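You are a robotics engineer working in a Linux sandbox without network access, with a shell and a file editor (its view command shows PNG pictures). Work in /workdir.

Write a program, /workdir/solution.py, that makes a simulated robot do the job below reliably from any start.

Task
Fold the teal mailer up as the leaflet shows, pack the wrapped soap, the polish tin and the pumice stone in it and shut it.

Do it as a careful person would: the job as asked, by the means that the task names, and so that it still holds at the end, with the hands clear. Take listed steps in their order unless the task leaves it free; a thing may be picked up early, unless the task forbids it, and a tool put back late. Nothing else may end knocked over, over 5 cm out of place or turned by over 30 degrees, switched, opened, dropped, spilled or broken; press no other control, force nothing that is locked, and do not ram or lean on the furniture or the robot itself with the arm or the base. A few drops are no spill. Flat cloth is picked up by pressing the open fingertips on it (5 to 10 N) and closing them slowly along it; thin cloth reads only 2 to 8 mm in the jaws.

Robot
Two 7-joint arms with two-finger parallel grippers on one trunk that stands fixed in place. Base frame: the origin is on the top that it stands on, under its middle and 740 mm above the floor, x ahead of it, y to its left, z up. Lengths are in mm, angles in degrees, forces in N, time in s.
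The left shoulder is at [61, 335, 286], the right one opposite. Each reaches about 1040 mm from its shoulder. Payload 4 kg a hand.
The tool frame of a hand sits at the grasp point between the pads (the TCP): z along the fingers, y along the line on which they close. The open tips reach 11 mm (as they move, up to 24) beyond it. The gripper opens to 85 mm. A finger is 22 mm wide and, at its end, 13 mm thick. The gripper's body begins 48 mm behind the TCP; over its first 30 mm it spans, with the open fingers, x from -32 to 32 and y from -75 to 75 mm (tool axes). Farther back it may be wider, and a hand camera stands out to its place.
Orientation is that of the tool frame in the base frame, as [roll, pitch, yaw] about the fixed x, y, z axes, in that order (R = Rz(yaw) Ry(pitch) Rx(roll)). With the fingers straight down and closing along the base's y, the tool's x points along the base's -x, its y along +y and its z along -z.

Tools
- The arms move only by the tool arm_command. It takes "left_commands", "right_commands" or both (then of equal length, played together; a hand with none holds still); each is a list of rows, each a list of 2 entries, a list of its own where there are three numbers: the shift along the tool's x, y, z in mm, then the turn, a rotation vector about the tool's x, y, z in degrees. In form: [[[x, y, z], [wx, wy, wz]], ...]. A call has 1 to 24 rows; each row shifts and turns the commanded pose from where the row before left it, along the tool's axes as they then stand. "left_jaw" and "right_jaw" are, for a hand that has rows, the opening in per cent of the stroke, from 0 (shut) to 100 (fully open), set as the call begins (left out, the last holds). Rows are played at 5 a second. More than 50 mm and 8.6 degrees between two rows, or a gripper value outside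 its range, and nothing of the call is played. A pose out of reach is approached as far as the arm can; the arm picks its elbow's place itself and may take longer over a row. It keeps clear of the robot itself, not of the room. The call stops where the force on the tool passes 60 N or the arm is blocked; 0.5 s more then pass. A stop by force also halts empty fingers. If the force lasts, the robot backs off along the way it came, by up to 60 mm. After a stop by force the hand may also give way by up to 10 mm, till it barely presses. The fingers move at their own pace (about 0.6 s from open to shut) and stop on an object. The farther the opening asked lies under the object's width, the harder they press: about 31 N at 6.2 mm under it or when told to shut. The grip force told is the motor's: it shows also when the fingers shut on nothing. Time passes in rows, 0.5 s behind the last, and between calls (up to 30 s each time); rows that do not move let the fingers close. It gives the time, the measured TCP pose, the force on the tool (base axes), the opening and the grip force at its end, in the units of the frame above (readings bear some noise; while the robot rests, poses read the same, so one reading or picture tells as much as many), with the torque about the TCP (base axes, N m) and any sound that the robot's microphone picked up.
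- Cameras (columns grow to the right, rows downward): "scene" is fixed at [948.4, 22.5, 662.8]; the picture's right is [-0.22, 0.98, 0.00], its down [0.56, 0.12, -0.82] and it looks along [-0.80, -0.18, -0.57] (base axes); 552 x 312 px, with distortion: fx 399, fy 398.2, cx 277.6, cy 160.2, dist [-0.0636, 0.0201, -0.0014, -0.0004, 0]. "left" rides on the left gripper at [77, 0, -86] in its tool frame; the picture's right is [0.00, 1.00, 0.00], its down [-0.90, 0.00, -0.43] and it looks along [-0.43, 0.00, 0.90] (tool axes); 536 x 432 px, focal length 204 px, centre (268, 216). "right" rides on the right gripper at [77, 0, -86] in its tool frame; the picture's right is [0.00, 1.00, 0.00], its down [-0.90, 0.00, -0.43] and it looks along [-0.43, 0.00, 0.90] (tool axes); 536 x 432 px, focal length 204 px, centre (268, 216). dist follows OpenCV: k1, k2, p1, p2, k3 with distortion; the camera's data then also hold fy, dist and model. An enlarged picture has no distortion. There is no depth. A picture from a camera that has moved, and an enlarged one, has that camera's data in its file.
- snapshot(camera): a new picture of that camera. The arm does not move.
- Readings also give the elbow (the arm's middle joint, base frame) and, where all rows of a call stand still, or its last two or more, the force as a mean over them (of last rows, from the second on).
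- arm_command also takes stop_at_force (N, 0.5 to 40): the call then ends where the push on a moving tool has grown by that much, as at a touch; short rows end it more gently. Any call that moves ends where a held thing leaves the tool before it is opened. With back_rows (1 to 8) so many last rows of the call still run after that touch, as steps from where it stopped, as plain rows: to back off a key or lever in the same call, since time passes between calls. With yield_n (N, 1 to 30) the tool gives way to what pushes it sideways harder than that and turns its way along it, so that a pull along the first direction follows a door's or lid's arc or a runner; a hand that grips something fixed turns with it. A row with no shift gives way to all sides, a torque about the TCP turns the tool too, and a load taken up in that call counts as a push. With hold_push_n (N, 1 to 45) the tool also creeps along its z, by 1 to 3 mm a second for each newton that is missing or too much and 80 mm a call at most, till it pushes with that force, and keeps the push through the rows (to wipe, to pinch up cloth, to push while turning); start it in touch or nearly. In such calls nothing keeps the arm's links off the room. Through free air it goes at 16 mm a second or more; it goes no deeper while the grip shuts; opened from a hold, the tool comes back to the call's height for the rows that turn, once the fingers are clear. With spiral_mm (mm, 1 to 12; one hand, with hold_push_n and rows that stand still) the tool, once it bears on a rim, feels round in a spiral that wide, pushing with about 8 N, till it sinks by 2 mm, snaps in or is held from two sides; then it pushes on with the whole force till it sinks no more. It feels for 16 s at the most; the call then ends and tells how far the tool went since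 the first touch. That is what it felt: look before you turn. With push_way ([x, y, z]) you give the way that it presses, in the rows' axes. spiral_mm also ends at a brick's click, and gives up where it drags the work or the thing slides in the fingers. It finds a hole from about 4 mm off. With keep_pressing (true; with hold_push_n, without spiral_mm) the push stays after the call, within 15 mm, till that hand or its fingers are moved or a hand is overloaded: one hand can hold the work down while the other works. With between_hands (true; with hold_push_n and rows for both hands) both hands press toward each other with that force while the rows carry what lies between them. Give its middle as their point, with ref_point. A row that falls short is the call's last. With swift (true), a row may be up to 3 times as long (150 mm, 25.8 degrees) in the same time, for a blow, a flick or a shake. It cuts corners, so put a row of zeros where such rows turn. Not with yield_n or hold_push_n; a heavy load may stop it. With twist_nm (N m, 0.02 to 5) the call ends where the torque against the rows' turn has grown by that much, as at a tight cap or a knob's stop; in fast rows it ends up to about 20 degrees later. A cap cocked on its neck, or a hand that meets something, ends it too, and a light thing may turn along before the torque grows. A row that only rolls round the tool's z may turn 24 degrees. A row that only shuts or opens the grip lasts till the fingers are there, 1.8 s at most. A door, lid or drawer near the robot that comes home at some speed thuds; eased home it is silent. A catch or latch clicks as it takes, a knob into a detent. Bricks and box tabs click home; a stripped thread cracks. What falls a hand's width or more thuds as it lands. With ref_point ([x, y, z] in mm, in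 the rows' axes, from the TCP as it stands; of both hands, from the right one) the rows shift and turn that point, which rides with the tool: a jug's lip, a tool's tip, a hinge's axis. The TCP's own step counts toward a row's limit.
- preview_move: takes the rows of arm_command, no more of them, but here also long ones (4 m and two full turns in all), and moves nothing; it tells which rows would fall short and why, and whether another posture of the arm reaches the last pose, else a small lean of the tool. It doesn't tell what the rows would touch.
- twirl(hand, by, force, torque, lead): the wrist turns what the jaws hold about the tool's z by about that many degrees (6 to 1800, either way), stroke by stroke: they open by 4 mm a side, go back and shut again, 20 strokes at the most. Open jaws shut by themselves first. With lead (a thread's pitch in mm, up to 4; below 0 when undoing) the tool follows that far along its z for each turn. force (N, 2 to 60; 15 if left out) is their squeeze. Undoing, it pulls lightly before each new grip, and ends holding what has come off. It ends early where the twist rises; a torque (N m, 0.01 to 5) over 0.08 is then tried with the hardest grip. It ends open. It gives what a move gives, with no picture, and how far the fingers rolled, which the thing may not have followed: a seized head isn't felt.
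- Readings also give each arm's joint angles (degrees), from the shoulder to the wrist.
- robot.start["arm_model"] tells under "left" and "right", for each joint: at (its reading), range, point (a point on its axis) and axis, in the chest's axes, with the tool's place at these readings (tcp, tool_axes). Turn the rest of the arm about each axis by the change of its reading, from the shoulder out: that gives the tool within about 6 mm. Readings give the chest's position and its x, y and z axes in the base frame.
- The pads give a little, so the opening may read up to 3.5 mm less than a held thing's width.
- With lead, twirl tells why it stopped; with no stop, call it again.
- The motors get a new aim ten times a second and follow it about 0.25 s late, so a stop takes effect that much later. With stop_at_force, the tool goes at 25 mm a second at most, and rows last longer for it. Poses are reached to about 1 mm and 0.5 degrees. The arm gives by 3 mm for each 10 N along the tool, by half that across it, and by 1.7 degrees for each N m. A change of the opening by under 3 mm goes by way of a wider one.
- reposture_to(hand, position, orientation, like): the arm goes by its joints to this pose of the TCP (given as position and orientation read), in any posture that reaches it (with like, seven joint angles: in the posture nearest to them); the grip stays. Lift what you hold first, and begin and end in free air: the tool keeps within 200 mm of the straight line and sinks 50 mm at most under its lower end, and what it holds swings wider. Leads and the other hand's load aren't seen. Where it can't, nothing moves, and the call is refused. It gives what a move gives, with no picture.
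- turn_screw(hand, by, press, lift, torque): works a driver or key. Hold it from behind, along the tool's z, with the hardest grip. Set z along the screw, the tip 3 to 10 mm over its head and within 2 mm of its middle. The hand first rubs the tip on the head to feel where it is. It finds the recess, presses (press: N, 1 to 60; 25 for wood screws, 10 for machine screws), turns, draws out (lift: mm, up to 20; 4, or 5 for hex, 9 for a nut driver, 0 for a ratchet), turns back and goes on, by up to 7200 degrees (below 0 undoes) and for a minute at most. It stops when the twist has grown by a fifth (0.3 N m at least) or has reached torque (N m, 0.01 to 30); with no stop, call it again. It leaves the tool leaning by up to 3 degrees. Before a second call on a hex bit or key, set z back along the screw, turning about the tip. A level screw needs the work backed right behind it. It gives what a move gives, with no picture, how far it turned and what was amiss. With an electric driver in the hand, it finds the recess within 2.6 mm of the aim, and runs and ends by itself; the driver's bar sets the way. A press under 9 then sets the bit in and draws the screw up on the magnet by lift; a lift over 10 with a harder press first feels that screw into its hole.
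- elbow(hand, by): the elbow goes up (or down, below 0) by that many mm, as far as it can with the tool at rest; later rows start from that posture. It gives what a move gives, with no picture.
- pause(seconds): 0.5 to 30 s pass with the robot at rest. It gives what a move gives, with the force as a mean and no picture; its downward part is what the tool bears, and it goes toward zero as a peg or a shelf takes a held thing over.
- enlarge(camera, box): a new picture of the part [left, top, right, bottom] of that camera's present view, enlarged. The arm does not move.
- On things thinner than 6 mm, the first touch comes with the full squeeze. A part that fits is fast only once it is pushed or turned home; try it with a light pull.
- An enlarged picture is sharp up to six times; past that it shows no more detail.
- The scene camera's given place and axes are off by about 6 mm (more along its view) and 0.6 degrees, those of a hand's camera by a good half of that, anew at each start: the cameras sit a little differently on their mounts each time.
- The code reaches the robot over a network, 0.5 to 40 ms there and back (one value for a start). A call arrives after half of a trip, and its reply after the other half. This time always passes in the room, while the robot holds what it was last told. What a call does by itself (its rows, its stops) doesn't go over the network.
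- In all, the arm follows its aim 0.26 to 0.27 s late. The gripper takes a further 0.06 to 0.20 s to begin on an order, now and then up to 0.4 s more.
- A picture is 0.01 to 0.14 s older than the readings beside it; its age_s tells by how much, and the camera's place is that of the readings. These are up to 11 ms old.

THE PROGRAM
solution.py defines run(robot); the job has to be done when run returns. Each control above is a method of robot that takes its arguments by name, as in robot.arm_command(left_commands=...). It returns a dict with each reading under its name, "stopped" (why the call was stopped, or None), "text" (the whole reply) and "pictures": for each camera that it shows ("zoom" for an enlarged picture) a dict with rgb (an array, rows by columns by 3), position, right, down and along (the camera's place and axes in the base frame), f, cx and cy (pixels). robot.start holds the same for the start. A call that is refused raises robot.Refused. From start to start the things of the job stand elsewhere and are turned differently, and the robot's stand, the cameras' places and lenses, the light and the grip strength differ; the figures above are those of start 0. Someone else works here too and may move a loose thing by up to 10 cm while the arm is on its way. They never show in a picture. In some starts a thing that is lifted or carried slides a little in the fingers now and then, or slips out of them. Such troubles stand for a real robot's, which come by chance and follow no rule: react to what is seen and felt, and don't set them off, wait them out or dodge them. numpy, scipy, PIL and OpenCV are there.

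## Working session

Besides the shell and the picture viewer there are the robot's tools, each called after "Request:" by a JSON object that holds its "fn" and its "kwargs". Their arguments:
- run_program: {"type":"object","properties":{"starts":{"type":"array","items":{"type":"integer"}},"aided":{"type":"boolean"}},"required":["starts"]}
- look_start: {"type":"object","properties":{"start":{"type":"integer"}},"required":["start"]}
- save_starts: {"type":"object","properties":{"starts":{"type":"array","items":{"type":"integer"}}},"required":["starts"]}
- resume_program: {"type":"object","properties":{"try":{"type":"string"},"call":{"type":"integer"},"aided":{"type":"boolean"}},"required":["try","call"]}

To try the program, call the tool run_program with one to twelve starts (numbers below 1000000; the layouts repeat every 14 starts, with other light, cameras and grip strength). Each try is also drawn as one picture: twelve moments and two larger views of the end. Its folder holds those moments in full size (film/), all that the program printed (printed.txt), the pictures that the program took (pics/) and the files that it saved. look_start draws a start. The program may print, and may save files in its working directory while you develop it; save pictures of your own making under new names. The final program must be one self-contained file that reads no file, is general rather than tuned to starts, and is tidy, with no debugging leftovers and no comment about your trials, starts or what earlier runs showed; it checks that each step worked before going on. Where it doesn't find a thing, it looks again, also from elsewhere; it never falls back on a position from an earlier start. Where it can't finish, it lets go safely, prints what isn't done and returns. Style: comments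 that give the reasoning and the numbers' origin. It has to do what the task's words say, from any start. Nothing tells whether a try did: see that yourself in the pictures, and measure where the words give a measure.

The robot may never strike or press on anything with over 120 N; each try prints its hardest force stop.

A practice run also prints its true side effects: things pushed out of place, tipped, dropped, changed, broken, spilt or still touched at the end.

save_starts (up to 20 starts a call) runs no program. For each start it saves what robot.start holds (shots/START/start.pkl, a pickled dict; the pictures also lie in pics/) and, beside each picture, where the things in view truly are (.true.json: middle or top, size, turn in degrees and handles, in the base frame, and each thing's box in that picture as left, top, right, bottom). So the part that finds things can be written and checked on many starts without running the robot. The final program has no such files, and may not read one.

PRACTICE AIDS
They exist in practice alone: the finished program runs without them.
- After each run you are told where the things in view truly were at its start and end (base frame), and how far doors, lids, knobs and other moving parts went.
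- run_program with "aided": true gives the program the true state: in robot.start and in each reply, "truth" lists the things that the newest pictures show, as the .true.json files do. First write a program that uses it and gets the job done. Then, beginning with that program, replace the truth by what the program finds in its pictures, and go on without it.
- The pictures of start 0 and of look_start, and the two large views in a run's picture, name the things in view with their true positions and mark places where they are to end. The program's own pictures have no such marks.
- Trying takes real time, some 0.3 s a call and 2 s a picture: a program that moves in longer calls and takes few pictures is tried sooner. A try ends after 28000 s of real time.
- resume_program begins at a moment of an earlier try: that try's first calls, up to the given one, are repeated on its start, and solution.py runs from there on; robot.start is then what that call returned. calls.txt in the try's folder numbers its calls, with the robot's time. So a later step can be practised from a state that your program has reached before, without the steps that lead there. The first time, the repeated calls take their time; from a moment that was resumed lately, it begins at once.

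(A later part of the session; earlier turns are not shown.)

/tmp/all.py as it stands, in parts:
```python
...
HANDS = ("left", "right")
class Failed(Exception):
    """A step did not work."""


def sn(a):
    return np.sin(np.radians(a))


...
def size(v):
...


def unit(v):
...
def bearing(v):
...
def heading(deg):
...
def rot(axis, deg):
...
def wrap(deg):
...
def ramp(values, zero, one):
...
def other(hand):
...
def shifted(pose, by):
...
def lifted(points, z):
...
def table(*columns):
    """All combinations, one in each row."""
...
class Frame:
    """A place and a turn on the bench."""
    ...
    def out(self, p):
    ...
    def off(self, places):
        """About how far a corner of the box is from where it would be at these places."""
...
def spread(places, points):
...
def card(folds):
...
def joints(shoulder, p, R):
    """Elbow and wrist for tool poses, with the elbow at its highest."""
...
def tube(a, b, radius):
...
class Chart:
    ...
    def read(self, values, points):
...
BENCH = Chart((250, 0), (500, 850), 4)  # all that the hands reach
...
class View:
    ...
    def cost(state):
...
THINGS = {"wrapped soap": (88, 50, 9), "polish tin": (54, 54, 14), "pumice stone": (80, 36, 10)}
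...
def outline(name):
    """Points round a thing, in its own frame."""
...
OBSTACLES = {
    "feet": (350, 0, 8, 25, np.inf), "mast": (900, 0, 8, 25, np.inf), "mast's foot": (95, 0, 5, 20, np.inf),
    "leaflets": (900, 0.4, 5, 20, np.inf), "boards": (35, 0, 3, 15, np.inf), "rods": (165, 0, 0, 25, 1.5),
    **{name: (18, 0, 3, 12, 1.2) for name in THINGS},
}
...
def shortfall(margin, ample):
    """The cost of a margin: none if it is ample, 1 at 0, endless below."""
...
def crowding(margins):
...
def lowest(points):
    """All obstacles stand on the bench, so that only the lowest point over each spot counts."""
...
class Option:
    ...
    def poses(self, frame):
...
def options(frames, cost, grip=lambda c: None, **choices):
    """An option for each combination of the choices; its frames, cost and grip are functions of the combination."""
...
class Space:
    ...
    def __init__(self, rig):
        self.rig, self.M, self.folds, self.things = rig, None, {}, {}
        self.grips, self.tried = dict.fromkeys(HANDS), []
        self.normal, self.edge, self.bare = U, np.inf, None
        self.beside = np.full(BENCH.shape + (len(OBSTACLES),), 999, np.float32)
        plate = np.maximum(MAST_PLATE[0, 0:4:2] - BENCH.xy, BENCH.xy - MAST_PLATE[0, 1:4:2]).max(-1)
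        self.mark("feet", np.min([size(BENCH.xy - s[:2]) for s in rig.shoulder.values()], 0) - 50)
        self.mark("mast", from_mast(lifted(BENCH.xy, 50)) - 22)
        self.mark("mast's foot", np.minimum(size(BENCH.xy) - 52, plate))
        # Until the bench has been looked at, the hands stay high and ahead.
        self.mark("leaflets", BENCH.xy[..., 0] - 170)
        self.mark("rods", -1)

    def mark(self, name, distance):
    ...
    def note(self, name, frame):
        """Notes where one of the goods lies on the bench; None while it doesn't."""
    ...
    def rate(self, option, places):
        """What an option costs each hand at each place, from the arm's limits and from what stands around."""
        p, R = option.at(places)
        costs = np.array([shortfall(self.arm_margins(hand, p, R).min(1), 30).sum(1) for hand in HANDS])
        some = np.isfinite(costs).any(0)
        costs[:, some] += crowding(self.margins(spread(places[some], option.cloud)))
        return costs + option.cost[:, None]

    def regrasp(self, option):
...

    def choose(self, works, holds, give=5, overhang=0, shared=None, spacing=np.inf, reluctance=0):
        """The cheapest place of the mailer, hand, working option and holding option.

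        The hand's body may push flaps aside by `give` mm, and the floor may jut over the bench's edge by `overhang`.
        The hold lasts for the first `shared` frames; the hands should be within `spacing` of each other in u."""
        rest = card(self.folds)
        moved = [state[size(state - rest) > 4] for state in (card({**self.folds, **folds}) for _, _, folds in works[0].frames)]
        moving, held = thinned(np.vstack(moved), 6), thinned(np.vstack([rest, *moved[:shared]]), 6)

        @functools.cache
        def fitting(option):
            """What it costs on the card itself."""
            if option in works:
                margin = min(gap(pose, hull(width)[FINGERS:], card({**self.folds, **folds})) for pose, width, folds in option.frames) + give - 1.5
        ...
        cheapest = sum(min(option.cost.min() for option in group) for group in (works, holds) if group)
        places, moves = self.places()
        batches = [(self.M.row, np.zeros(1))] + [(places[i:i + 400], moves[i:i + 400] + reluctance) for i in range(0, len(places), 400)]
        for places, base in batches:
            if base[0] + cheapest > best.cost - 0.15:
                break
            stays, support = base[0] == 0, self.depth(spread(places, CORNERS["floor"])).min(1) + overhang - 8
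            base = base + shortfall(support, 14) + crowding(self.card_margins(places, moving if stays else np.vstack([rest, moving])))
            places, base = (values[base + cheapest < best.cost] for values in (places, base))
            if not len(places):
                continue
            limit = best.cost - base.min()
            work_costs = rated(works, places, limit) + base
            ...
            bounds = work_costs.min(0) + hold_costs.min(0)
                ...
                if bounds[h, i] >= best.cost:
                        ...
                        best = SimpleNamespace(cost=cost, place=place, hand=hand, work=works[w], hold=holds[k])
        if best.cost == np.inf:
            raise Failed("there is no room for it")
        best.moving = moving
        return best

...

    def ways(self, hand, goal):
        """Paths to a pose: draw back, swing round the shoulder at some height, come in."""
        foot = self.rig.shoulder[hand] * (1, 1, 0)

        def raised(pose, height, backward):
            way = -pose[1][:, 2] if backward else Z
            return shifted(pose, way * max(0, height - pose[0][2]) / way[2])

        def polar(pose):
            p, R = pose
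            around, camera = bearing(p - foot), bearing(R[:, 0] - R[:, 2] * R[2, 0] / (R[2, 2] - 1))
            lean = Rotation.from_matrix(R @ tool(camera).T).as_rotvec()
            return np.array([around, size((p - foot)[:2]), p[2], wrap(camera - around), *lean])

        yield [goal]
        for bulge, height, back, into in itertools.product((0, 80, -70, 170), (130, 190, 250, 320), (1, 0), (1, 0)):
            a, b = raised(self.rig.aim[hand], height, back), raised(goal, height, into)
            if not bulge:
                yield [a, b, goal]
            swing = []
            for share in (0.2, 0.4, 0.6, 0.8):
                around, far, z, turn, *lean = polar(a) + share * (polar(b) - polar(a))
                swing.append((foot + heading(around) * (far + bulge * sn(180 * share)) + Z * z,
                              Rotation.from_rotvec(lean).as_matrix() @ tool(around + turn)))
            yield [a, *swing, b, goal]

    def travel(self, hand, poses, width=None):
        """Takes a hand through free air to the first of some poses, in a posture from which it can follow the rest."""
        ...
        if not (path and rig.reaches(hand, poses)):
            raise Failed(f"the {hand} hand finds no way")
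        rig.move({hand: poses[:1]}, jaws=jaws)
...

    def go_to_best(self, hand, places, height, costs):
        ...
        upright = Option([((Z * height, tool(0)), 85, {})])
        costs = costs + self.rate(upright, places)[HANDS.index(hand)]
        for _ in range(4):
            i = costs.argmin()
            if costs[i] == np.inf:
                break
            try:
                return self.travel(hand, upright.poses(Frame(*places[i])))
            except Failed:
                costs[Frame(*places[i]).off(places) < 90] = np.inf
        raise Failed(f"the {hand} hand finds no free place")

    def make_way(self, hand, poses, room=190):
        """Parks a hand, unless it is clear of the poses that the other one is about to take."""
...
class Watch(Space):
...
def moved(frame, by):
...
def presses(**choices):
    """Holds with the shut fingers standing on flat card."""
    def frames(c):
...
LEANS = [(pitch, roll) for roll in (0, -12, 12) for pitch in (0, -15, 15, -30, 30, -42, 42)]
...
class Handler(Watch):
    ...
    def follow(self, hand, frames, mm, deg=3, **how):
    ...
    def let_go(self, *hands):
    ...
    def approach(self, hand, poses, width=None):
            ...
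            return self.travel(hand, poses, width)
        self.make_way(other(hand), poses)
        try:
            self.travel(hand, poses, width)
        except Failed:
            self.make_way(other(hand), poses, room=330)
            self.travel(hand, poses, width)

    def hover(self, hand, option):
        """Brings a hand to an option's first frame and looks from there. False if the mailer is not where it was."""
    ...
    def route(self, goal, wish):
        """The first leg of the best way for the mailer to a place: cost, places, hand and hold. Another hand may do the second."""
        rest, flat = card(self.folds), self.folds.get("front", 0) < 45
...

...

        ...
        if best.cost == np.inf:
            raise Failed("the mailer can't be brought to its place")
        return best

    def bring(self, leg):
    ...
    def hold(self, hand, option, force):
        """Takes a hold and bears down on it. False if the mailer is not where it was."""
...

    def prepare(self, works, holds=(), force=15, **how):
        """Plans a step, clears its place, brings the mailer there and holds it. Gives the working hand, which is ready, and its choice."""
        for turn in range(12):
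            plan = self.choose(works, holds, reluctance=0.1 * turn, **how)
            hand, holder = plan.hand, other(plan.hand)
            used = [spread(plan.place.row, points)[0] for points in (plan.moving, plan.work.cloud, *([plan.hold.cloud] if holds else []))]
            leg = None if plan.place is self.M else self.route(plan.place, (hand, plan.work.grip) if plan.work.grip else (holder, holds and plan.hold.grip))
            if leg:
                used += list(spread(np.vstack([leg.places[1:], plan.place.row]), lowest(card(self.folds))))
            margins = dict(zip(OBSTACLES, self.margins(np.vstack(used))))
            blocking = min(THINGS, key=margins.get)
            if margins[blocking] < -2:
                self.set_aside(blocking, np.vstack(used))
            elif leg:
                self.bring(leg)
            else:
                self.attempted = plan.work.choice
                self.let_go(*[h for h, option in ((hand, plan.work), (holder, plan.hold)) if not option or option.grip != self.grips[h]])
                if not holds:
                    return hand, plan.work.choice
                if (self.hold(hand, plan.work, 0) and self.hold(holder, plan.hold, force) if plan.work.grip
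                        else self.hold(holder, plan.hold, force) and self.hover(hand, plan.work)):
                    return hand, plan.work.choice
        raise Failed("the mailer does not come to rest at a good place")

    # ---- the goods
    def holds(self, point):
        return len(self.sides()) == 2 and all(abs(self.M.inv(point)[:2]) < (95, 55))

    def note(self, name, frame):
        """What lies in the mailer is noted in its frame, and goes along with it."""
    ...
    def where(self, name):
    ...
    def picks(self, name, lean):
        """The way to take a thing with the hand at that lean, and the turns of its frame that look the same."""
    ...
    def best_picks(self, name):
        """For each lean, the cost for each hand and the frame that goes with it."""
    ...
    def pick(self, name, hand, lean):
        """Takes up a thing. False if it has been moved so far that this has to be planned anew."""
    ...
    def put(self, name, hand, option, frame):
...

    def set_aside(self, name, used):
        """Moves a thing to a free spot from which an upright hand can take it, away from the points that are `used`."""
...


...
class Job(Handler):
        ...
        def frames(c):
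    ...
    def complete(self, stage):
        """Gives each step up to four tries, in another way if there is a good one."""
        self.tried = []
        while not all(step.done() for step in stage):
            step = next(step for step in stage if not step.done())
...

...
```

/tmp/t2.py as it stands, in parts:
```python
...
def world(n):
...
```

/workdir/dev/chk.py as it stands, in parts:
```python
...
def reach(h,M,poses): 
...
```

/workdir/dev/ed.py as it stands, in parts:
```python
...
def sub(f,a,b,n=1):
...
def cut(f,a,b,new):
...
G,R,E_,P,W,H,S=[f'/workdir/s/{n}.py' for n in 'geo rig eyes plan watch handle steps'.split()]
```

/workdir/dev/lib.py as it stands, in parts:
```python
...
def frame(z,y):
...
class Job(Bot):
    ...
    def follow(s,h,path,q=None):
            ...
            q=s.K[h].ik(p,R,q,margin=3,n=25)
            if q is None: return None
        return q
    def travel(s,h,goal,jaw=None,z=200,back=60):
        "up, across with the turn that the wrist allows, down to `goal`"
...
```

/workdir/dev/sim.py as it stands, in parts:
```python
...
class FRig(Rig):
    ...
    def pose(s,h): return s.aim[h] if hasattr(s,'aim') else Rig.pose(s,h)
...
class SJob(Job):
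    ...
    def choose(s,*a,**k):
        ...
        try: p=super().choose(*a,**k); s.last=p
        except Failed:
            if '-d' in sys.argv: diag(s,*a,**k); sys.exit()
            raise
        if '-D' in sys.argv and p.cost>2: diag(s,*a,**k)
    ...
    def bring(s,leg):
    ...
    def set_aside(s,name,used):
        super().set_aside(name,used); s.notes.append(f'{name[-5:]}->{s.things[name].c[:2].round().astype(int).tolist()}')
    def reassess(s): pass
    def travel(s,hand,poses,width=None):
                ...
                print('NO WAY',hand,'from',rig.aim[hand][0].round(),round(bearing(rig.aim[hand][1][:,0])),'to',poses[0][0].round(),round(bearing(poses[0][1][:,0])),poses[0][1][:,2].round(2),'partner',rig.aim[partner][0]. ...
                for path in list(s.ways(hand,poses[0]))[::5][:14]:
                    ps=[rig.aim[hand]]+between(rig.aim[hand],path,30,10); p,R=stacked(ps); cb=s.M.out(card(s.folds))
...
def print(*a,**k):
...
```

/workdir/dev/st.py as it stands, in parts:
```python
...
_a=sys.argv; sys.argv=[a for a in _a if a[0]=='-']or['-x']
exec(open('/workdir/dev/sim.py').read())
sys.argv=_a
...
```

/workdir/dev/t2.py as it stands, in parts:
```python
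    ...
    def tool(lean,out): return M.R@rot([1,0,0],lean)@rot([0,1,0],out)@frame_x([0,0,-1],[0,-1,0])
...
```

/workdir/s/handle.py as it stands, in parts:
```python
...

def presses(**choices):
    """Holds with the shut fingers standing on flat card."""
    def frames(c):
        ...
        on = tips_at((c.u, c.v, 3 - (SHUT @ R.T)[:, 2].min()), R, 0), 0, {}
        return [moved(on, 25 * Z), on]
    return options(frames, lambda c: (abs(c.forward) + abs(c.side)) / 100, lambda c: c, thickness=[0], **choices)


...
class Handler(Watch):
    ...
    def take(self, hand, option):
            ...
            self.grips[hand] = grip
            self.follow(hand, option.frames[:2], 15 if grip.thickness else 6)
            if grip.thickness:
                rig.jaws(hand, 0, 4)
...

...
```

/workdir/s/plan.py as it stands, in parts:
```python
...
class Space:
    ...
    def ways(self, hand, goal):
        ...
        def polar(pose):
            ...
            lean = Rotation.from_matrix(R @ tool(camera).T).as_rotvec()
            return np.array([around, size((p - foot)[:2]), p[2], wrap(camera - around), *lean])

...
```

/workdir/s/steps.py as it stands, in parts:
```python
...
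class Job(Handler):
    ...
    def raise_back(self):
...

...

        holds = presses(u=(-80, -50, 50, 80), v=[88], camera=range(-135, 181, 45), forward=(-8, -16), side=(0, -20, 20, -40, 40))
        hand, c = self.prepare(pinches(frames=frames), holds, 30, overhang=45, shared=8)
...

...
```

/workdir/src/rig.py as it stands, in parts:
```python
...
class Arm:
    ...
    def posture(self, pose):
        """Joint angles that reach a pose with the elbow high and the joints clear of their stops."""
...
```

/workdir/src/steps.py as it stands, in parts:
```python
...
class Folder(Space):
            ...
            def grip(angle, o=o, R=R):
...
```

```bash
cd /workdir && grep -n "^def slack\|^def tube\|^def links" s/*.py; cat dev/ed.py; cat /tmp/t4.py; head -20 /tmp/t2.py
```

```text
s/rig.py:22:def links(shoulder, p, R):
s/rig.py:28:def slack(shoulder, p, R):
s/rig.py:41:def tube(a, b, radius):
import re
def sub(f,a,b,n=1):
    s=open(f).read(); assert s.count(a)>=1,(f,a); assert n==0 or s.count(a)==n,(f,a,s.count(a)); open(f,'w').write(s.replace(a,b))
def cut(f,a,b,new):
    s=open(f).read(); i=s.index(a); j=s.index(b,i) if b else len(s); open(f,'w').write(s[:i]+new+s[j:])
G,R,E_,P,W,H,S=[f'/workdir/s/{n}.py' for n in 'geo rig eyes plan watch handle steps'.split()]
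src=open('/tmp/t2.py').read().split("if __name__")[0]; exec(src)
ims=[]
for n in (0,6,7,2,13,5):
    j=world(n); B=j.beside; im=np.full(BENCH.shape+(3,),90,np.uint8); im[j.depth(BENCH.xy)>0]=150; im[j.bare]=215
    for i,(k,c) in enumerate(zip(OBSTACLES,[(0,0,0),(0,0,0),(60,60,60),(255,200,200),(40,120,200),None,(0,220,255),(255,0,0),(120,60,160)])):
        if c: im[B[...,i]<0]=c
    for c in shape_of(j.M,{})[1]: cv2.polylines(im,[((c[:len(c)//2,:2]-BENCH.corner)[:,::-1]/4).astype(np.int32)],True,(120,120,0))
    cv2.putText(im,str(n),(5,20),0,.7,(255,255,255),2); ims.append(im)
cv2.imwrite('/tmp/m.png',np.vstack([np.hstack(ims[:3]),np.hstack(ims[3:])]))
exec(open('/workdir/dev/st.py').read())
def world(n):
    st,now,W_,M0_,T0_=pickle.load(open(f'/workdir/dev/w{n}.pkl','rb')); j=Job(FRig(st,now)); j.__dict__.update(W_); j.M=Frame(*M0_); j.things={k:Frame(*r) for k,r in T0_.items()}; j.notes=[]; j.last=None; return j
if __name__=='__main__':
  for n in range(14):
    j=world(n); out=[]
    for name in THINGS:
        p=j.best_picks(name); c=np.array([p[k][0] for k in LEANS]); 
        out.append(f"{name[-4:]}{j.things[name].row[0].round().astype(int).tolist()} {c[:3].min(0).round(1)}{c.min(0).round(1)}")
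    print(n,*out)
```

```bash
cd /workdir && cp /tmp/t2.py /tmp/t4.py dev/ && python3 - <<'E'
exec(open('dev/ed.py').read())
cut(R,'def slack(shoulder, p, R):','def tube(a, b, radius):','''def posture(shoulder, p, R):
    """The wrist's distance from the shoulder, its bend, and its roll from where the camera is on the outside of that bend."""
    elbow, wrist = joints(shoulder, p, R)
    span, fore = size(wrist - shoulder), unit(wrist - elbow)
    outside = fore + 0.15 * (wrist - shoulder) * (1, 1, 0) / span[..., None]
    x, y = ((outside * R[..., i]).sum(-1) for i in (0, 1))
    return span, np.degrees(np.arccos(np.clip((fore * R[..., 2]).sum(-1), -1, 1))), np.degrees(np.arctan2(y, x))


def slack(shoulder, p, R):
    """How far poses are from the arm's limits, in mm or about half degrees; below 0 out of reach.

    The elbow's stop keeps the wrist 245 mm from the shoulder, the wrist bends by 117 degrees and rolls by 175."""
    span, bend, roll = posture(shoulder, p, R)
    return np.minimum(np.minimum(span - 258, 722 - span), np.minimum(2 * (110 - bend), 165 - abs(roll)))


''')
sub(P,'''            return np.array([around, size((p - foot)[:2]), p[2], wrap(camera - around), *lean])''',
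'''            roll = posture(self.rig.shoulder[hand], p, R)[2]  # tells on which side of the last joint's stop it is
            return np.array([around, size((p - foot)[:2]), p[2], roll + wrap(camera - around - roll), *lean])''')
E
python3 - <<'E'
exec(''.join(open(f'/workdir/s/{f}.py').read() for f in ('geo','rig')))
print(posture(np.array([0,0,286.]),np.array([400,0,100.]),tool(40)))
E
python3 dev/t4.py
```

```text
(np.float64(418.7791780879274), np.float64(38.803919171601), np.float64(40.0))
```

View /tmp/m.png

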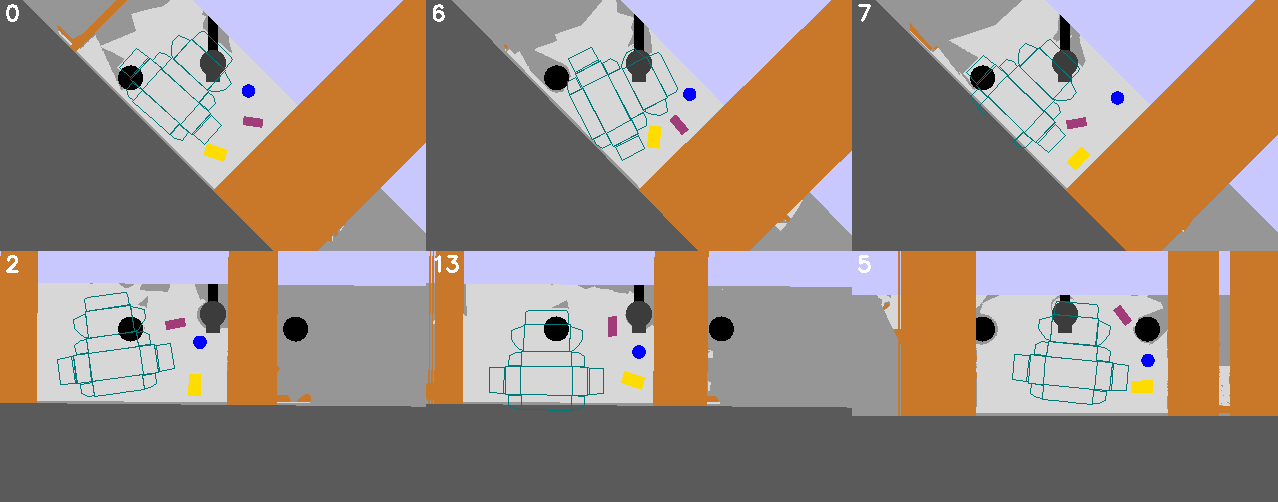

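```bash
cd /workdir && python3 - <<'E'
exec(open('dev/ed.py').read())
sub(G,'''    """A step did not work."""
''','''    """A step did not work."""


class NoWay(Failed):
    """A plan can't be carried out, though nothing has gone wrong with the work."""
''')
sub(P,'''        self.grips, self.tried = dict.fromkeys(HANDS), []
''','''        self.grips, self.tried, self.dead_ends = dict.fromkeys(HANDS), [], []
''')
sub(P,'''        """What an option costs each hand at each place, from the arm's limits and from what stands around."""''',
'''        """What an option costs each hand at each place, from the arm's limits, from what stands around, and from ways not found."""''')
sub(P,'''        return costs + option.cost[:, None]
''','''        for hand, (q, Q) in self.dead_ends:  # a degree counts like 2 mm
            costs[HANDS.index(hand)] += 2.5 * ramp(size(p[:, 0] - q) + 80 * size(size(R[:, 0] - Q)), 170, 50)
        return costs + option.cost[:, None]
''')
sub(P,"def choose(self, works, holds, give=5, overhang=0, shared=None, spacing=np.inf, reluctance=0):","def choose(self, works, holds, give=5, overhang=0, shared=None, spacing=np.inf, reluctance=0, shunned=()):")
sub(P,'''        The hold lasts for the first `shared` frames; the hands should be within `spacing` of each other in u."""''',
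'''        The hold lasts for the first `shared` frames; the hands should be within `spacing` of each other in u.
        Any move of the mailer costs `reluctance` more, and so does the neighbourhood of the `shunned` places."""''')
sub(P,'''            places, base = (values[base + cheapest < best.cost]''','''            base += sum(2 * ramp(place.off(places), 140, 40) for place in shunned)
            places, base = (values[base + cheapest < best.cost]''')
sub(P,'''            raise Failed(f"the {hand} hand finds no way")''','''            self.dead_ends.append((hand, poses[0]))
            raise NoWay(f"the {hand} hand finds no way")''')
sub(P,'''        costs = costs + self.rate(upright, places)[HANDS.index(hand)]
        for _ in range(4):
            i = costs.argmin()
            if costs[i] == np.inf:
                break
            try:
                return self.travel(hand, upright.poses(Frame(*places[i])))
            except Failed:
                costs[Frame(*places[i]).off(places) < 90] = np.inf
        raise Failed(f"the {hand} hand finds no free place")''','''        for _ in range(4):
            totals = costs + self.rate(upright, places)[HANDS.index(hand)]
            with contextlib.suppress(NoWay):
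                if totals.min() < np.inf:
                    return self.travel(hand, upright.poses(Frame(*places[totals.argmin()])))
        raise NoWay(f"the {hand} hand finds no free place")''')
sub(H,'''        self.make_way(other(hand), poses)
        try:
            self.travel(hand, poses, width)
        except Failed:
            self.make_way(other(hand), poses, room=330)
            self.travel(hand, poses, width)
''','''        known = list(self.dead_ends)
        try:
            self.make_way(other(hand), poses)
            self.travel(hand, poses, width)
        except NoWay:
            self.dead_ends = known
            with contextlib.suppress(NoWay):
                self.make_way(other(hand), poses, room=330)
            self.travel(hand, poses, width)
''')
sub(H,'''            raise Failed("the mailer can't be brought to its place")
        return best
''','''            return None
        return best
''')
sub(H,'''        """The first leg of the best way for the mailer to a place: cost, places, hand and hold. Another hand may do the second."""''',
'''        """The first leg of the best way for the mailer to a place, if any: cost, places, hand and hold. Another hand may do the second."""''')
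sub(H,'''        if best.cost == np.inf:
            return None
        return best
''','''        return best if best.cost < np.inf else None
''')
cut(H,'    def prepare(self, works','    # ---- the goods','''    def prepare(self, works, holds=(), force=15, **how):
        """Plans a step, clears its place, brings the mailer there and holds it. Gives the working hand, which is ready, and its choice."""
        shunned = []
        for turn in range(16):
            plan = self.choose(works, holds, reluctance=0.1 * turn, shunned=shunned, **how)
            hand, holder = plan.hand, other(plan.hand)
            used = [spread(plan.place.row, points)[0] for points in (plan.moving, plan.work.cloud, *([plan.hold.cloud] if holds else []))]
            leg = None if plan.place is self.M else self.route(plan.place, (hand, plan.work.grip) if plan.work.grip else (holder, holds and plan.hold.grip))
            if leg:
                used += list(spread(np.vstack([leg.places[1:], plan.place.row]), lowest(card(self.folds))))
            margins = dict(zip(OBSTACLES, self.margins(np.vstack(used))))
            blocking = min(THINGS, key=margins.get)
            with contextlib.suppress(NoWay):
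                if not leg and plan.place is not self.M:
                    shunned.append(plan.place)
                elif margins[blocking] < -2:
                    shunned += [] if self.set_aside(blocking, np.vstack(used)) else [plan.place]
                elif leg:
                    self.bring(leg)
                else:
                    self.attempted = plan.work.choice
                    self.let_go(*[h for h, option in ((hand, plan.work), (holder, plan.hold)) if not option or option.grip != self.grips[h]])
                    if not holds or (self.hold(hand, plan.work, 0) and self.hold(holder, plan.hold, force) if plan.work.grip
                                     else self.hold(holder, plan.hold, force) and self.hover(hand, plan.work)):
                        return hand, plan.work.choice
        raise Failed("the mailer does not come to rest at a good place")

''')
cut(H,'    def set_aside(self, name, used):',None,'''    def free_spots(self, name, used):
        """Places on the bare bench from which an upright hand can take a thing, away from the points that are `used`, and their costs."""
        frame, (length, width, _) = self.where(name), THINGS[name]
        used = cKDTree(np.vstack([used, self.M.out(lowest(card(self.folds)))])[:, :2])
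        roomy = ndimage.distance_transform_edt(self.bare & self.near) * BENCH.step > length / 2 + 4
        places = (lifted(BENCH.xy[::5, ::5][roomy[::5, ::5]], 0)[:, None] + table([0], [0], range(0, 360, 45))).reshape(-1, 3)
        around = spread(places, lifted(np.vstack([outline(name) * (1, k) for k in (0, 1 + 50 / width)]), 5))  # with room for the fingers
        self.mark(name, 999)
        away, margins = used.query(around[..., :2])[0].min(1), self.margins(around)
        costs = shortfall(away - 10, 130) + shortfall(margins[:, -len(THINGS):].min(1), 30) + crowding(margins) + size(places[:, :2] - frame.c[:2]) / 800
        places, costs = places[costs < 4], costs[costs < 4]
        costs += self.rate(self.picks(name, LEANS[0])[0], places).min(0)
        self.note(name, frame)
        return places, costs

    def set_aside(self, name, used):
        """Moves a thing out of the way. False if there is no spot for it."""
        picks, (places, base) = self.best_picks(name), self.free_spots(name, used)
        costs = np.array([self.rate(self.picks(name, lean)[0], places) + picks[lean][0][:, None] + base for lean in LEANS])
        if costs.min(initial=np.inf) == np.inf:
            return False
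        k, h, _ = np.unravel_index(costs.argmin(), costs.shape)
        option = self.picks(name, LEANS[k])[0]
        if not self.pick(name, HANDS[h], LEANS[k]):
            return True
        for _ in range(5):
            with contextlib.suppress(NoWay):
                self.put(name, HANDS[h], option, Frame(*places[(self.rate(option, places)[h] + base).argmin()]))
                return True
        raise Failed(f"the {name} can't be set aside")
''')
sub(S,"        self.tried = []\n","        self.tried, self.dead_ends = [], []\n")
sub('dev/sim.py',"super().set_aside(name,used); s.notes.append(f'{name[-5:]}->{s.things[name].c[:2].round().astype(int).tolist()}')","r=super().set_aside(name,used); s.notes.append(f'{name[-5:]}->{r and s.things[name].c[:2].round().astype(int).tolist()}'); return r")
sub('dev/sim.py',"""        except Failed:
            if '-t' in""","""        except Failed:
            s.notes.append('NOWAY'+hand[0]+':'+traceback.extract_stack()[-3].name)
            if '-t' in""")
sub('dev/sim.py',"[::5][:14]","[::9][:4]")
E
grep -n "set_aside" s/*.py
```

```text
s/handle.py:183:                    shunned += [] if self.set_aside(blocking, np.vstack(used)) else [plan.place]
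s/handle.py:332:    def set_aside(self, name, used):
s/steps.py:292:                self.set_aside(name, self.M.out(card(self.folds)))
```

```bash
cd /workdir && python3 - <<'E'
exec(open('dev/ed.py').read())
cut(S,'        for _ in range(4):\n            picks = self.best_picks(name)','        else:\n            raise Failed(f"the {name} can','''        for turn in range(6):
            picks = self.best_picks(name)
            with contextlib.suppress(NoWay):
                # A thing that only a hand with a steep lean can take is first laid down in the open.
                if min(picks[lean][0].min() for lean in LEANS[:3]) > 1.5 + turn / 2 and self.set_aside(name, self.M.out(card(self.folds))):
                    continue
                works = options(frames, lambda c: picks[c.lean][0] + abs(c.lean[0]) / 50, lean=LEANS[:3], turn=(90, -90))
                hand, c = self.prepare(works, give=2)
                if self.pick(name, hand, c.lean):
                    break
''')
E
(OMP_NUM_THREADS=1 python3 dev/sim.py 13 2 5 > /tmp/o13 2>&1 &  OMP_NUM_THREADS=1 python3 dev/sim.py 7 0 6 > /tmp/o7 2>&1; wait); cat /tmp/o13 /tmp/o7 | cut -c1-200 | awk '$0!~/^  [a-z ]/ || / s .*->\[-?[0-9]*, -?[0-9]*\]|NOWAY|False| [1-9]\.[0-9][0-9] [lr] /'
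```

```text
== layout 13 [ 270. -368.   89.]
  lift the front wall    1.54 r 5s carryL(0.5)->[225, -413, 89]
  raise the back wall    2.81 r 44s stone->[-50, -590]  soap->[90, -630] h tin->[-30, -150] carryL(0.4)->[293, -219, 60] NOWAYl:hover
  fold the back wall     1.53 l 3s carryR(-0.1)->[267, -218, 60]
  old the first back ear 1.43 l 10s carryR(-0.2)->[292, -315, 90]
  ll the first side wall 1.08 l 8s carryR(0.2)->[305, -267, 90] carryR(-0.2)->[293, -195, 90] carryR(0.0)->[292, -315, 90]
  ld the second back ear 1.43 r 4s
Could not pack the polish tin: the polish tin can't be taken
  pack the polish tin    3.52 l 13s NOWAYl:pick NOWAYl:pick NOWAYl:pick NOWAYl:pick NOWAYl:pick NOWAYl:pick NOWAYl:pick NOWAYl:pick NOWAYl:pick NOWAYl:pick NOWAYl:pick NOWAYl:pick
Could not pack the polish tin: the polish tin can't be taken
Could not pack the polish tin: the polish tin can't be taken
Could not pack the polish tin: the polish tin can't be taken
== layout 2 [ 203. -387.   98.]
  lift the front wall    2.00 l 3s
  fold the front wall    1.36 l 2s
Could not raise the back wall: the mailer does not come to rest at a good place
  raise the back wall    32.81 r 95s  soap->[-30, -610] h tin->[90, -610] stone->False stone->False stone->False stone->False stone->False stone->False stone->False stone->False stone->False stone->Fa
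Could not raise the back wall: the mailer does not come to rest at a good place
  raise the back wall    36.81 r 92s stone->False stone->False stone->False stone->False stone->False stone->False stone->False stone->False stone->False stone->False stone->False stone->False stone->
Could not raise the back wall: the mailer does not come to rest at a good place
  raise the back wall    36.81 r 92s stone->False stone->False stone->False stone->False stone->False stone->False stone->False stone->False stone->False stone->False stone->False stone->False stone->
Could not raise the back wall: the mailer does not come to rest at a good place
  raise the back wall    36.81 r 90s stone->False stone->False stone->False stone->False stone->False stone->False stone->False stone->False stone->False stone->False stone->False stone->False stone->
== layout 5 [237.  23.  84.]
  lift the front wall    3.79 l 5s
  ld the second back ear 1.22 r 14s carryL(-0.2)->[296, 24, 105]
== layout 7 [ 166. -194.   46.]
  fold the front wall    2.14 r 8s carryL(0.2)->[226, -179, 46]
  raise the back wall    0.78 r 46s NOWAYl:make_way NOWAYl:make_way NOWAYl:make_way  soap->[50, 130] stone->[-50, -250] carryR(0.2)->[244, -143, 0] NOWAYl:make_way NOWAYl:make_way NOWAYl:make_way NOWA
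  old the first back ear 1.71 r 18s carryL(-0.2)->[225, -89, -15]
  ll the first side wall 1.47 r 4s carryL(0.0)->[259, -55, 0]
  ld the second back ear 1.32 r 6s
  pack the pumice stone  0.03 l 3s NOWAYl:pick NOWAYl:pick stone->[-10, -190]
  fold the first wing    2.02 l 5s
== layout 0 [ 136. -167.   48.]
  lift the front wall    1.21 r 5s carryL(0.2)->[181, -212, 48]
  fold the front wall    1.68 r 11s  soap->[150, 230] carryL(0.2)->[196, -137, 48]
  raise the back wall    1.18 r 21s h tin->[70, 170] carryL(0.7)->[266, -198, 15] carryR(0.2)->[195, -195, -15]
  old the first back ear 1.84 r 12s carryL(-0.2)->[243, -74, -15]
  ll the first side wall 1.25 r 3s carryL(0.0)->[277, -40, -15]
  fold the first wing    1.54 l 3s
== layout 6 [ 164. -127.   28.]
  lift the front wall    1.27 r 9s  soap->[310, 110] carryL(0.2)->[209, -142, 28]
  fold the front wall    1.56 r 2s
  raise the back wall    1.36 r 22s  soap->[190, 250] carryL(0.7)->[234, -170, 15] carryR(0.2)->[208, -178, -15]
  old the first back ear 1.74 r 13s carryL(-0.2)->[223, -90, -15]
  ll the first side wall 1.44 r 3s carryL(0.0)->[257, -56, 0]
  ld the second back ear 1.32 r 6s
  pack the wrapped soap  1.50 r 0s
  fold the first wing    1.99 l 4s
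```

```bash
cd /workdir && cat > /tmp/t5.py <<'E'
src=open('/workdir/dev/t2.py').read().split("if __name__")[0]; exec(src)
for n in (2,13,7,0,6):
  j=world(n); j.folds={'front':88}
  for name in THINGS:
    p=j.best_picks(name); places,base=j.free_spots(name,np.zeros((0,3)))
    print(n,name[-5:],j.things[name].row[0].round(),'spots',len(places),np.isfinite(base).sum())
    for h in (0,1):
        c=np.array([j.rate(j.picks(name,l)[0],places)[h]+p[l][0][h]+base for l in LEANS]); k,i=np.unravel_index(c.argmin(),c.shape)
        pc=np.array([p[l][0][h] for l in LEANS])
        print('    ',HANDS[h],'pick',LEANS[pc.argmin()],pc.min().round(1),'feasible',np.isfinite(pc).sum(),'| best',LEANS[k],places[i],c.min().round(1))
E
OMP_NUM_THREADS=1 python3 /tmp/t5.py 2>&1 | tail -50
```

```text
2  soap [284. -73.  -2.] spots 370 337
     left pick (0, 0) 0.0 feasible 21 | best (0, 0) [210. -50.   0.] 0.6
     right pick (0, 0) 0.0 feasible 21 | best (0, 0) [210. -50.   0.] 0.6
2 h tin [113. -52.   0.] spots 936 652
     left pick (15, 0) 0.3 feasible 19 | best (15, 0) [170. -50.   0.] 1.0
     right pick (-15, 0) 0.4 feasible 17 | best (15, 0) [170. -50.   0.] 1.1
2 stone [  39. -150.  101.] spots 506 386
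     left pick (0, 0) 0.0 feasible 4 | best (0, 0) [ -10. -150.    0.] 0.6
     right pick (-15, -12) 1.7 feasible 1 | best (-15, -12) [ 290. -170.  270.] 3.9
13  soap [265. -24.  72.] spots 582 414
     left pick (0, 0) 0.0 feasible 21 | best (0, 0) [ 150. -110.    0.] 1.3
     right pick (-15, 0) 0.4 feasible 14 | best (-15, 0) [ -50. -590.    0.] 1.7
13 h tin [152.   0.   0.] spots 1242 696
     left pick (30, 0) 0.5 feasible 21 | best (30, 0) [170. -30. 315.] 1.2
     right pick (15, 0) 0.7 feasible 20 | best (15, 0) [170. -30. 315.] 1.4
13 stone [  50. -107.    1.] spots 938 630
     left pick (-15, -12) 1.2 feasible 10 | best (-15, -12) [ -10. -150.  225.] 2.7
     right pick (42, 12) 1.6 feasible 3 | best (42, 12) [ 110. -110.    0.] 3.5
7  soap [382.  54. 139.] spots 404 180
     left pick (0, 0) 2.4 feasible 9 | best (0, 0) [390. -10. 225.] 4.0
     right pick (0, 0) 2.4 feasible 13 | best (0, 0) [230. 150. 180.] 3.2
7 h tin [140. 210.   0.] spots 1068 485
     left pick (30, 0) 0.4 feasible 10 | best (30, 0) [170. 190. 315.] 1.0
     right pick (0, 0) 0.0 feasible 21 | best (0, 0) [170. 210. 180.] 0.1
7 stone [241.  46. 100.] spots 678 388
     left pick (0, 0) 0.0 feasible 17 | best (0, 0) [250. 130. 270.] 0.4
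     right pick (0, 0) 0.0 feasible 21 | best (0, 0) [230. 130. 135.] 0.3
0  soap [358.  10.  72.] spots 280 132
     left pick (0, 0) 0.0 feasible 21 | best (0, 0) [310.  70. 315.] 1.2
     right pick (-15, 0) 0.2 feasible 18 | best (-15, 0) [310.  70. 135.] 1.7
0 h tin [112. 142.   0.] spots 818 373
     left pick (15, 0) 0.3 feasible 18 | best (30, 0) [ 90. 190. 315.] 1.2
     right pick (0, 0) 0.0 feasible 21 | best (0, 0) [150. 190.  45.] 0.2
0 stone [236. 160.  82.] spots 566 345
     left pick (15, 0) 0.2 feasible 18 | best (15, 0) [230. 110. 270.] 1.3
     right pick (-15, 0) 0.3 feasible 20 | best (-15, 0) [230. 130.  90.] 1.2
6  soap [296.  61.  -6.] spots 134 20
     left pick (0, 0) 0.0 feasible 21 | best (0, 0) [310.  90. 225.] 2.6
     right pick (0, 0) 0.0 feasible 21 | best (0, 0) [290.  90. 135.] 2.9
6 h tin [125. 203.   0.] spots 570 148
     left pick (30, 0) 0.4 feasible 10 | best (30, 0) [170. 190. 315.] 2.1
     right pick (0, 0) 0.0 feasible 21 | best (0, 0) [170. 210. 180.] 0.7
6 stone [247. 160.  40.] spots 256 74
     left pick (30, 0) 0.4 feasible 20 | best (30, 0) [230. 170. 225.] 3.3
     right pick (15, 0) 0.2 feasible 19 | best (15, 0) [210. 190. 180.] 2.8
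```

```bash
cd /workdir && (OMP_NUM_THREADS=1 python3 dev/sim.py 13 -t -s6 > /tmp/o13 2>&1 &  OMP_NUM_THREADS=1 python3 dev/sim.py 7 -t -s6 > /tmp/o7 2>&1; wait); grep -A3 "NO WAY" /tmp/o13 | cut -c1-190 | head -24; echo; grep -A3 "NO WAY" /tmp/o7 | cut -c1-190 | head -24
```

```text
NO WAY left from [502.  75. 270.] -90 to [256. -95.  55.] 150 [ 0.1 -0.4 -0.9] partner [ 327. -272.   52.] [-0.1 -0.2 -1. ] u=-35 v=-56.5 cam=0 for=0 sid=15 [ 292.8 -218.6   59.5]
   slack -2(67,28)@0.8 mast 217(270,217)@0.9 rods 2(114,10)@0.6 arm 126(215,155)@0.5 card 27(30,27)@0.9 hand 30(30,30)@0.0
   slack -12(67,28)@0.7 mast 217(270,217)@0.9 rods 10(114,10)@0.9 arm 155(215,155)@0.8 card 27(30,27)@0.9 hand 30(30,30)@0.0
   slack -14(67,28)@0.7 mast 217(270,217)@1.0 rods 9(114,10)@0.9 arm 154(215,155)@0.4 card 27(30,27)@1.0 hand 30(30,30)@0.0
--
NO WAY left from [ 275. -155.  141.] 0 to [ -30. -150.  119.] 30 [ 0.  0. -1.] partner [ 192. -823.  270.] [ 0.  0. -1.] None [ 280.3 -170.5   89.5]
   slack 27(27,34)@0.0 mast 9(162,9)@0.9 feet 22(112,68)@0.5 arm 54(126,102)@0.5 card -11(30,30)@0.4 hand 30(30,30)@0.0
   slack 3(27,34)@0.1 mast 9(162,9)@0.9 feet 29(112,68)@0.5 arm 56(126,102)@0.5 card -6(30,30)@0.5 hand 30(30,30)@0.0
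   slack -45(27,34)@0.2 mast 9(162,9)@1.0 feet -4(112,68)@0.6 arm 46(126,102)@0.5 card 27(30,30)@0.5 hand 30(30,30)@0.0
--
NO WAY left from [ 275. -155.  141.] 0 to [ -30. -150.  119.] 30 [ 0.  0. -1.] partner [ 192. -823.  270.] [ 0.  0. -1.] None [ 280.3 -170.5   89.5]
   slack 27(27,34)@0.0 mast 9(162,9)@0.9 feet 22(112,68)@0.5 arm 54(126,102)@0.5 card -11(30,30)@0.4 hand 30(30,30)@0.0
   slack 3(27,34)@0.1 mast 9(162,9)@0.9 feet 29(112,68)@0.5 arm 56(126,102)@0.5 card -6(30,30)@0.5 hand 30(30,30)@0.0
   slack -45(27,34)@0.2 mast 9(162,9)@1.0 feet -4(112,68)@0.6 arm 46(126,102)@0.5 card 27(30,30)@0.5 hand 30(30,30)@0.0
--
NO WAY left from [ 275. -155.  141.] 0 to [ -30. -150.  119.] 150 [ 0.  0. -1.] partner [ 192. -823.  270.] [ 0.  0. -1.] None [ 280.3 -170.5   89.5]
   slack -10(27,55)@0.6 mast 9(162,9)@0.9 mast 35(270,40)@0.8 arm 64(126,102)@0.6 card -13(30,30)@0.5 hand 30(30,30)@0.0
   slack -9(27,55)@0.5 mast 9(162,9)@1.0 mast 36(270,40)@0.8 arm 63(126,102)@0.5 card -4(30,30)@0.5 hand 30(30,30)@0.0
   slack -45(27,55)@0.1 mast 9(162,9)@1.0 feet -26(112,83)@0.5 arm 45(126,102)@0.5 card 30(30,30)@0.0 hand 30(30,30)@0.0
--
NO WAY left from [ 275. -155.  141.] 0 to [ -30. -150.  119.] 150 [ 0.  0. -1.] partner [ 192. -823.  270.] [ 0.  0. -1.] None [ 280.3 -170.5   89.5]
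   slack -10(27,55)@0.6 mast 9(162,9)@0.9 mast 35(270,40)@0.8 arm 64(126,102)@0.6 card -13(30,30)@0.5 hand 30(30,30)@0.0
   slack -9(27,55)@0.5 mast 9(162,9)@1.0 mast 36(270,40)@0.8 arm 63(126,102)@0.5 card -4(30,30)@0.5 hand 30(30,30)@0.0
   slack -45(27,55)@0.1 mast 9(162,9)@1.0 feet -26(112,83)@0.5 arm 45(126,102)@0.5 card 30(30,30)@0.0 hand 30(30,30)@0.0

NO WAY left from [247. -58. 141.] 15 to [ -50. -250.  122.] 180 [ 0.  0. -1.] partner [ 552. -461.  270.] [ 0.  0. -1.] None [249.4 -45.7 105. ]
   slack -11(74,85)@0.3 mast 9(209,9)@0.9 mast 7(170,144)@0.4 arm 33(273,36)@0.9 card -11(30,30)@0.4 hand 30(30,30)@0.0
   slack -13(74,85)@0.3 mast 9(209,9)@1.0 mast 0(170,144)@0.4 arm 35(273,36)@0.9 card -5(30,30)@0.3 hand 30(30,30)@0.0
   slack 54(74,85)@0.8 mast 9(209,9)@1.0 feet -17(183,16)@0.7 arm 36(273,36)@0.9 card 30(30,30)@0.0 hand 30(30,30)@0.0
--
NO WAY left from [247. -58. 141.] 15 to [ -50. -250.  122.] 180 [ 0.  0. -1.] partner [ 552. -461.  270.] [ 0.  0. -1.] None [249.4 -45.7 105. ]
   slack -11(74,85)@0.3 mast 9(209,9)@0.9 mast 7(170,144)@0.4 arm 33(273,36)@0.9 card -11(30,30)@0.4 hand 30(30,30)@0.0
   slack -13(74,85)@0.3 mast 9(209,9)@1.0 mast 0(170,144)@0.4 arm 35(273,36)@0.9 card -5(30,30)@0.3 hand 30(30,30)@0.0
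   slack 54(74,85)@0.8 mast 9(209,9)@1.0 feet -17(183,16)@0.7 arm 36(273,36)@0.9 card 30(30,30)@0.0 hand 30(30,30)@0.0
```

```bash
cd /workdir && python3 - <<'E'
exec(open('dev/ed.py').read())
cut(P,'    def ways(self, hand, goal):','    def travel(self','''    def ways(self, hand, goal):
        """Paths to a pose: draw back, swing round the shoulder at some height with the wrist rolling evenly, come in."""
        shoulder = self.rig.shoulder[hand]

        def raised(pose, height, backward):
            way = -pose[1][:, 2] if backward else Z
            return shifted(pose, way * max(0, height - pose[0][2]) / way[2])

        def polar(p, R):
            return np.array([bearing(p - shoulder), size((p - shoulder)[:2]), p[2], posture(shoulder, p, R)[2], *R[:, 2]])

        def from_polar(around, far, z, roll, *down):
            p, across = shoulder * (1, 1, 0) + heading(around) * far + Z * z, unit(np.cross(V, down))
            R = np.column_stack([across, np.cross(unit(down), across), unit(down)])
            return p, R @ rot(Z, posture(shoulder, p, R)[2] - roll)

        yield [goal]
        for bulge, height, back, into in itertools.product((0, 80, -70, 170), (130, 190, 250, 320), (1, 0), (1, 0)):
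            a, b = raised(self.rig.aim[hand], height, back), raised(goal, height, into)
            if not bulge:
                yield [a, b, goal]
            swing = np.linspace(polar(*a), polar(*b), 7)
            swing[:, 1] += bulge * sn(np.linspace(0, 180, 7))
            yield [a, *(from_polar(*row) for row in swing[1:-1]), b, goal]

''')
cut(H,'    def free_spots(self, name, used):',None,'''    def free_spots(self, name, used):
        """Places for a thing on the bare bench, what they cost, and what nearness to the points that are `used` adds to that."""
        frame, (length, width, _) = self.where(name), THINGS[name]
        roomy = ndimage.distance_transform_edt(self.bare & self.near) * BENCH.step > length / 2
        places = (lifted(BENCH.xy[::5, ::5][roomy[::5, ::5]], 0)[:, None] + table([0], [0], range(0, 360, 45))).reshape(-1, 3)
        around = spread(places, lifted(np.vstack([outline(name) * (1, k) for k in (0, 1, 1 + 50 / width)]), 5))  # with room for the fingers
        self.mark(name, 999)
        margins = self.margins(around)
        costs = shortfall(margins[:, -len(THINGS):].min(1), 30) + crowding(margins) + size(places[:, :2] - frame.c[:2]) / 800
        costs += shortfall(cKDTree(self.M.out(lowest(card(self.folds)))[:, :2]).query(around[..., :2])[0].min(1) - 8, 30)
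        costs += 3 * ramp(places[:, 0], 100, 0) * (places[:, 1] * self.M.c[1] > 0) * (abs(places[:, 1]) < 335)  # the lid will bar the way there
        places, around, costs = (values[costs < 6] for values in (places, around, costs))
        takes = self.rate(self.picks(name, LEANS[0])[0], places)
        self.note(name, frame)
        away = cKDTree(used[used[:, 2] < 28, :2]).query(around[:, :2 * len(outline(name)), :2])[0].min(1)
        # A spot that is still in the way serves to pass the thing on to the other hand.
        return places, costs + np.minimum(takes.min(0) + shortfall(away - 10, 130), 4 + takes.max(0) + self.awkward(name))

    def awkward(self, name):
        """No cost if one of the hands has trouble taking a thing, else an endless one."""
        return 0 if np.min([costs for costs, _ in self.best_picks(name).values()], 0).max() > 1.2 else np.inf

    def set_aside(self, name, used):
        """Moves a thing out of the way. False if there is no spot for it."""
        picks, (places, base) = self.best_picks(name), self.free_spots(name, used)
        costs = np.array([self.rate(self.picks(name, lean)[0], places) + picks[lean][0][:, None] + base for lean in LEANS])
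        if costs.min(initial=np.inf) == np.inf:
            return False
        k, h, _ = np.unravel_index(costs.argmin(), costs.shape)
        option = self.picks(name, LEANS[k])[0]
        if not self.pick(name, HANDS[h], LEANS[k]):
            return True
        for _ in range(5):
            with contextlib.suppress(NoWay):
                self.put(name, HANDS[h], option, Frame(*places[(self.rate(option, places)[h] + base).argmin()]))
                return True
        raise Failed(f"the {name} can't be set aside")
''')
E
cat > simall <<'E'
#!/bin/bash
# simall "A layouts" "B layouts" [flags]
cd /workdir; (OMP_NUM_THREADS=1 python3 dev/sim.py $1 $3 > /tmp/oA 2>&1 &  OMP_NUM_THREADS=1 python3 dev/sim.py $2 $3 > /tmp/oB 2>&1; wait); cat /tmp/oA /tmp/oB | cut -c1-200 | awk '$0!~/^  [a-z ]/ || /->\[-?[0-9]*, -?[0-9]*\]|NOWAY|False| [2-9]\.[0-9][0-9] [lr] |!!|cpu/'
E
chmod +x simall; ./simall "13 2 6" "7 0 5"
```

```text
== layout 13 [ 270. -368.   89.]
      !! slack left -11 let_go 1250
      !! slack left -12 raise_back 1640
  raise the back wall    2.81 r 39s stone->[-50, -590]  soap->[50, -610] h tin->[270, 10] carryL(0.4)->[293, -219, 60] NOWAYl:hover
  cpu 87 robot 704
== layout 2 [ 203. -387.   98.]
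  lift the front wall    2.00 l 3s
  raise the back wall    3.37 r 36s  soap->[-30, -610] h tin->[90, -610] stone->[170, -70] stone->[-30, -130] carryL(0.2)->[315, -195, 75] NOWAYl:hover NOWAYl:hover carryR(0.6)->[315, -195, 75]
  cpu 84 robot 724
== layout 6 [ 164. -127.   28.]
  lift the front wall    1.27 r 10s  soap->[310, 90] carryL(0.2)->[209, -142, 28]
  raise the back wall    1.36 r 22s  soap->[190, 250] carryL(0.7)->[234, -170, 15] carryR(0.2)->[208, -178, -15]
  cpu 98 robot 662
== layout 7 [ 166. -194.   46.]
  fold the front wall    2.14 r 7s carryL(0.2)->[226, -179, 46]
  raise the back wall    0.78 r 32s NOWAYl:make_way NOWAYl:make_way NOWAYl:make_way  soap->[70, 150] stone->[230, 170] carryR(0.2)->[244, -143, 0]
  fold the first wing    2.02 l 4s
  cpu 104 robot 669
== layout 0 [ 136. -167.   48.]
  fold the front wall    1.68 r 14s  soap->[150, 230] carryL(0.2)->[196, -137, 48]
  raise the back wall    1.18 r 26s h tin->[70, 170] carryL(0.7)->[266, -198, 15] carryR(0.2)->[195, -195, -15]
  cpu 84 robot 673
== layout 5 [237.  23.  84.]
  lift the front wall    3.79 l 4s
  pack the pumice stone  0.00 r 2s stone->[190, 270]
  cpu 47 robot 545
```

```bash
cd /workdir && python3 - <<'E'
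exec(open('dev/ed.py').read())
sub(H,'''def presses(**choices):
    """Holds with the shut fingers standing on flat card."""''','''def presses(rise=45, **choices):
    """Holds with the shut fingers standing on flat card; the hand comes from `rise` mm above."""''')
sub(H,"return [moved(on, 25 * Z), on]\n    return options(frames, lambda c: (abs(c.forward) + abs(c.side)) / 100, lambda c: c, thickness=[0]","return [moved(on, rise * Z), on]\n    return options(frames, lambda c: (abs(c.forward) + abs(c.side)) / 100, lambda c: c, thickness=[0]")
sub(S,"holds = presses(u=(-80, -50, 50, 80)","holds = presses(130, u=(-80, -50, 50, 80)")
sub(H,"""            self.follow(hand, option.frames[:2], 15 if grip.thickness else 6)
""","""            self.follow(hand, option.frames[:1] + [moved(option.frames[1], 15 * Z)] * (not grip.thickness), 20)
            self.follow(hand, option.frames[1:2], 15 if grip.thickness else 6)
""")
E
./b; (./simall "13 6 1 3 4" "2 7 0 8 9" -t > /tmp/all1.txt 2>&1 &)
```

```text
built
```

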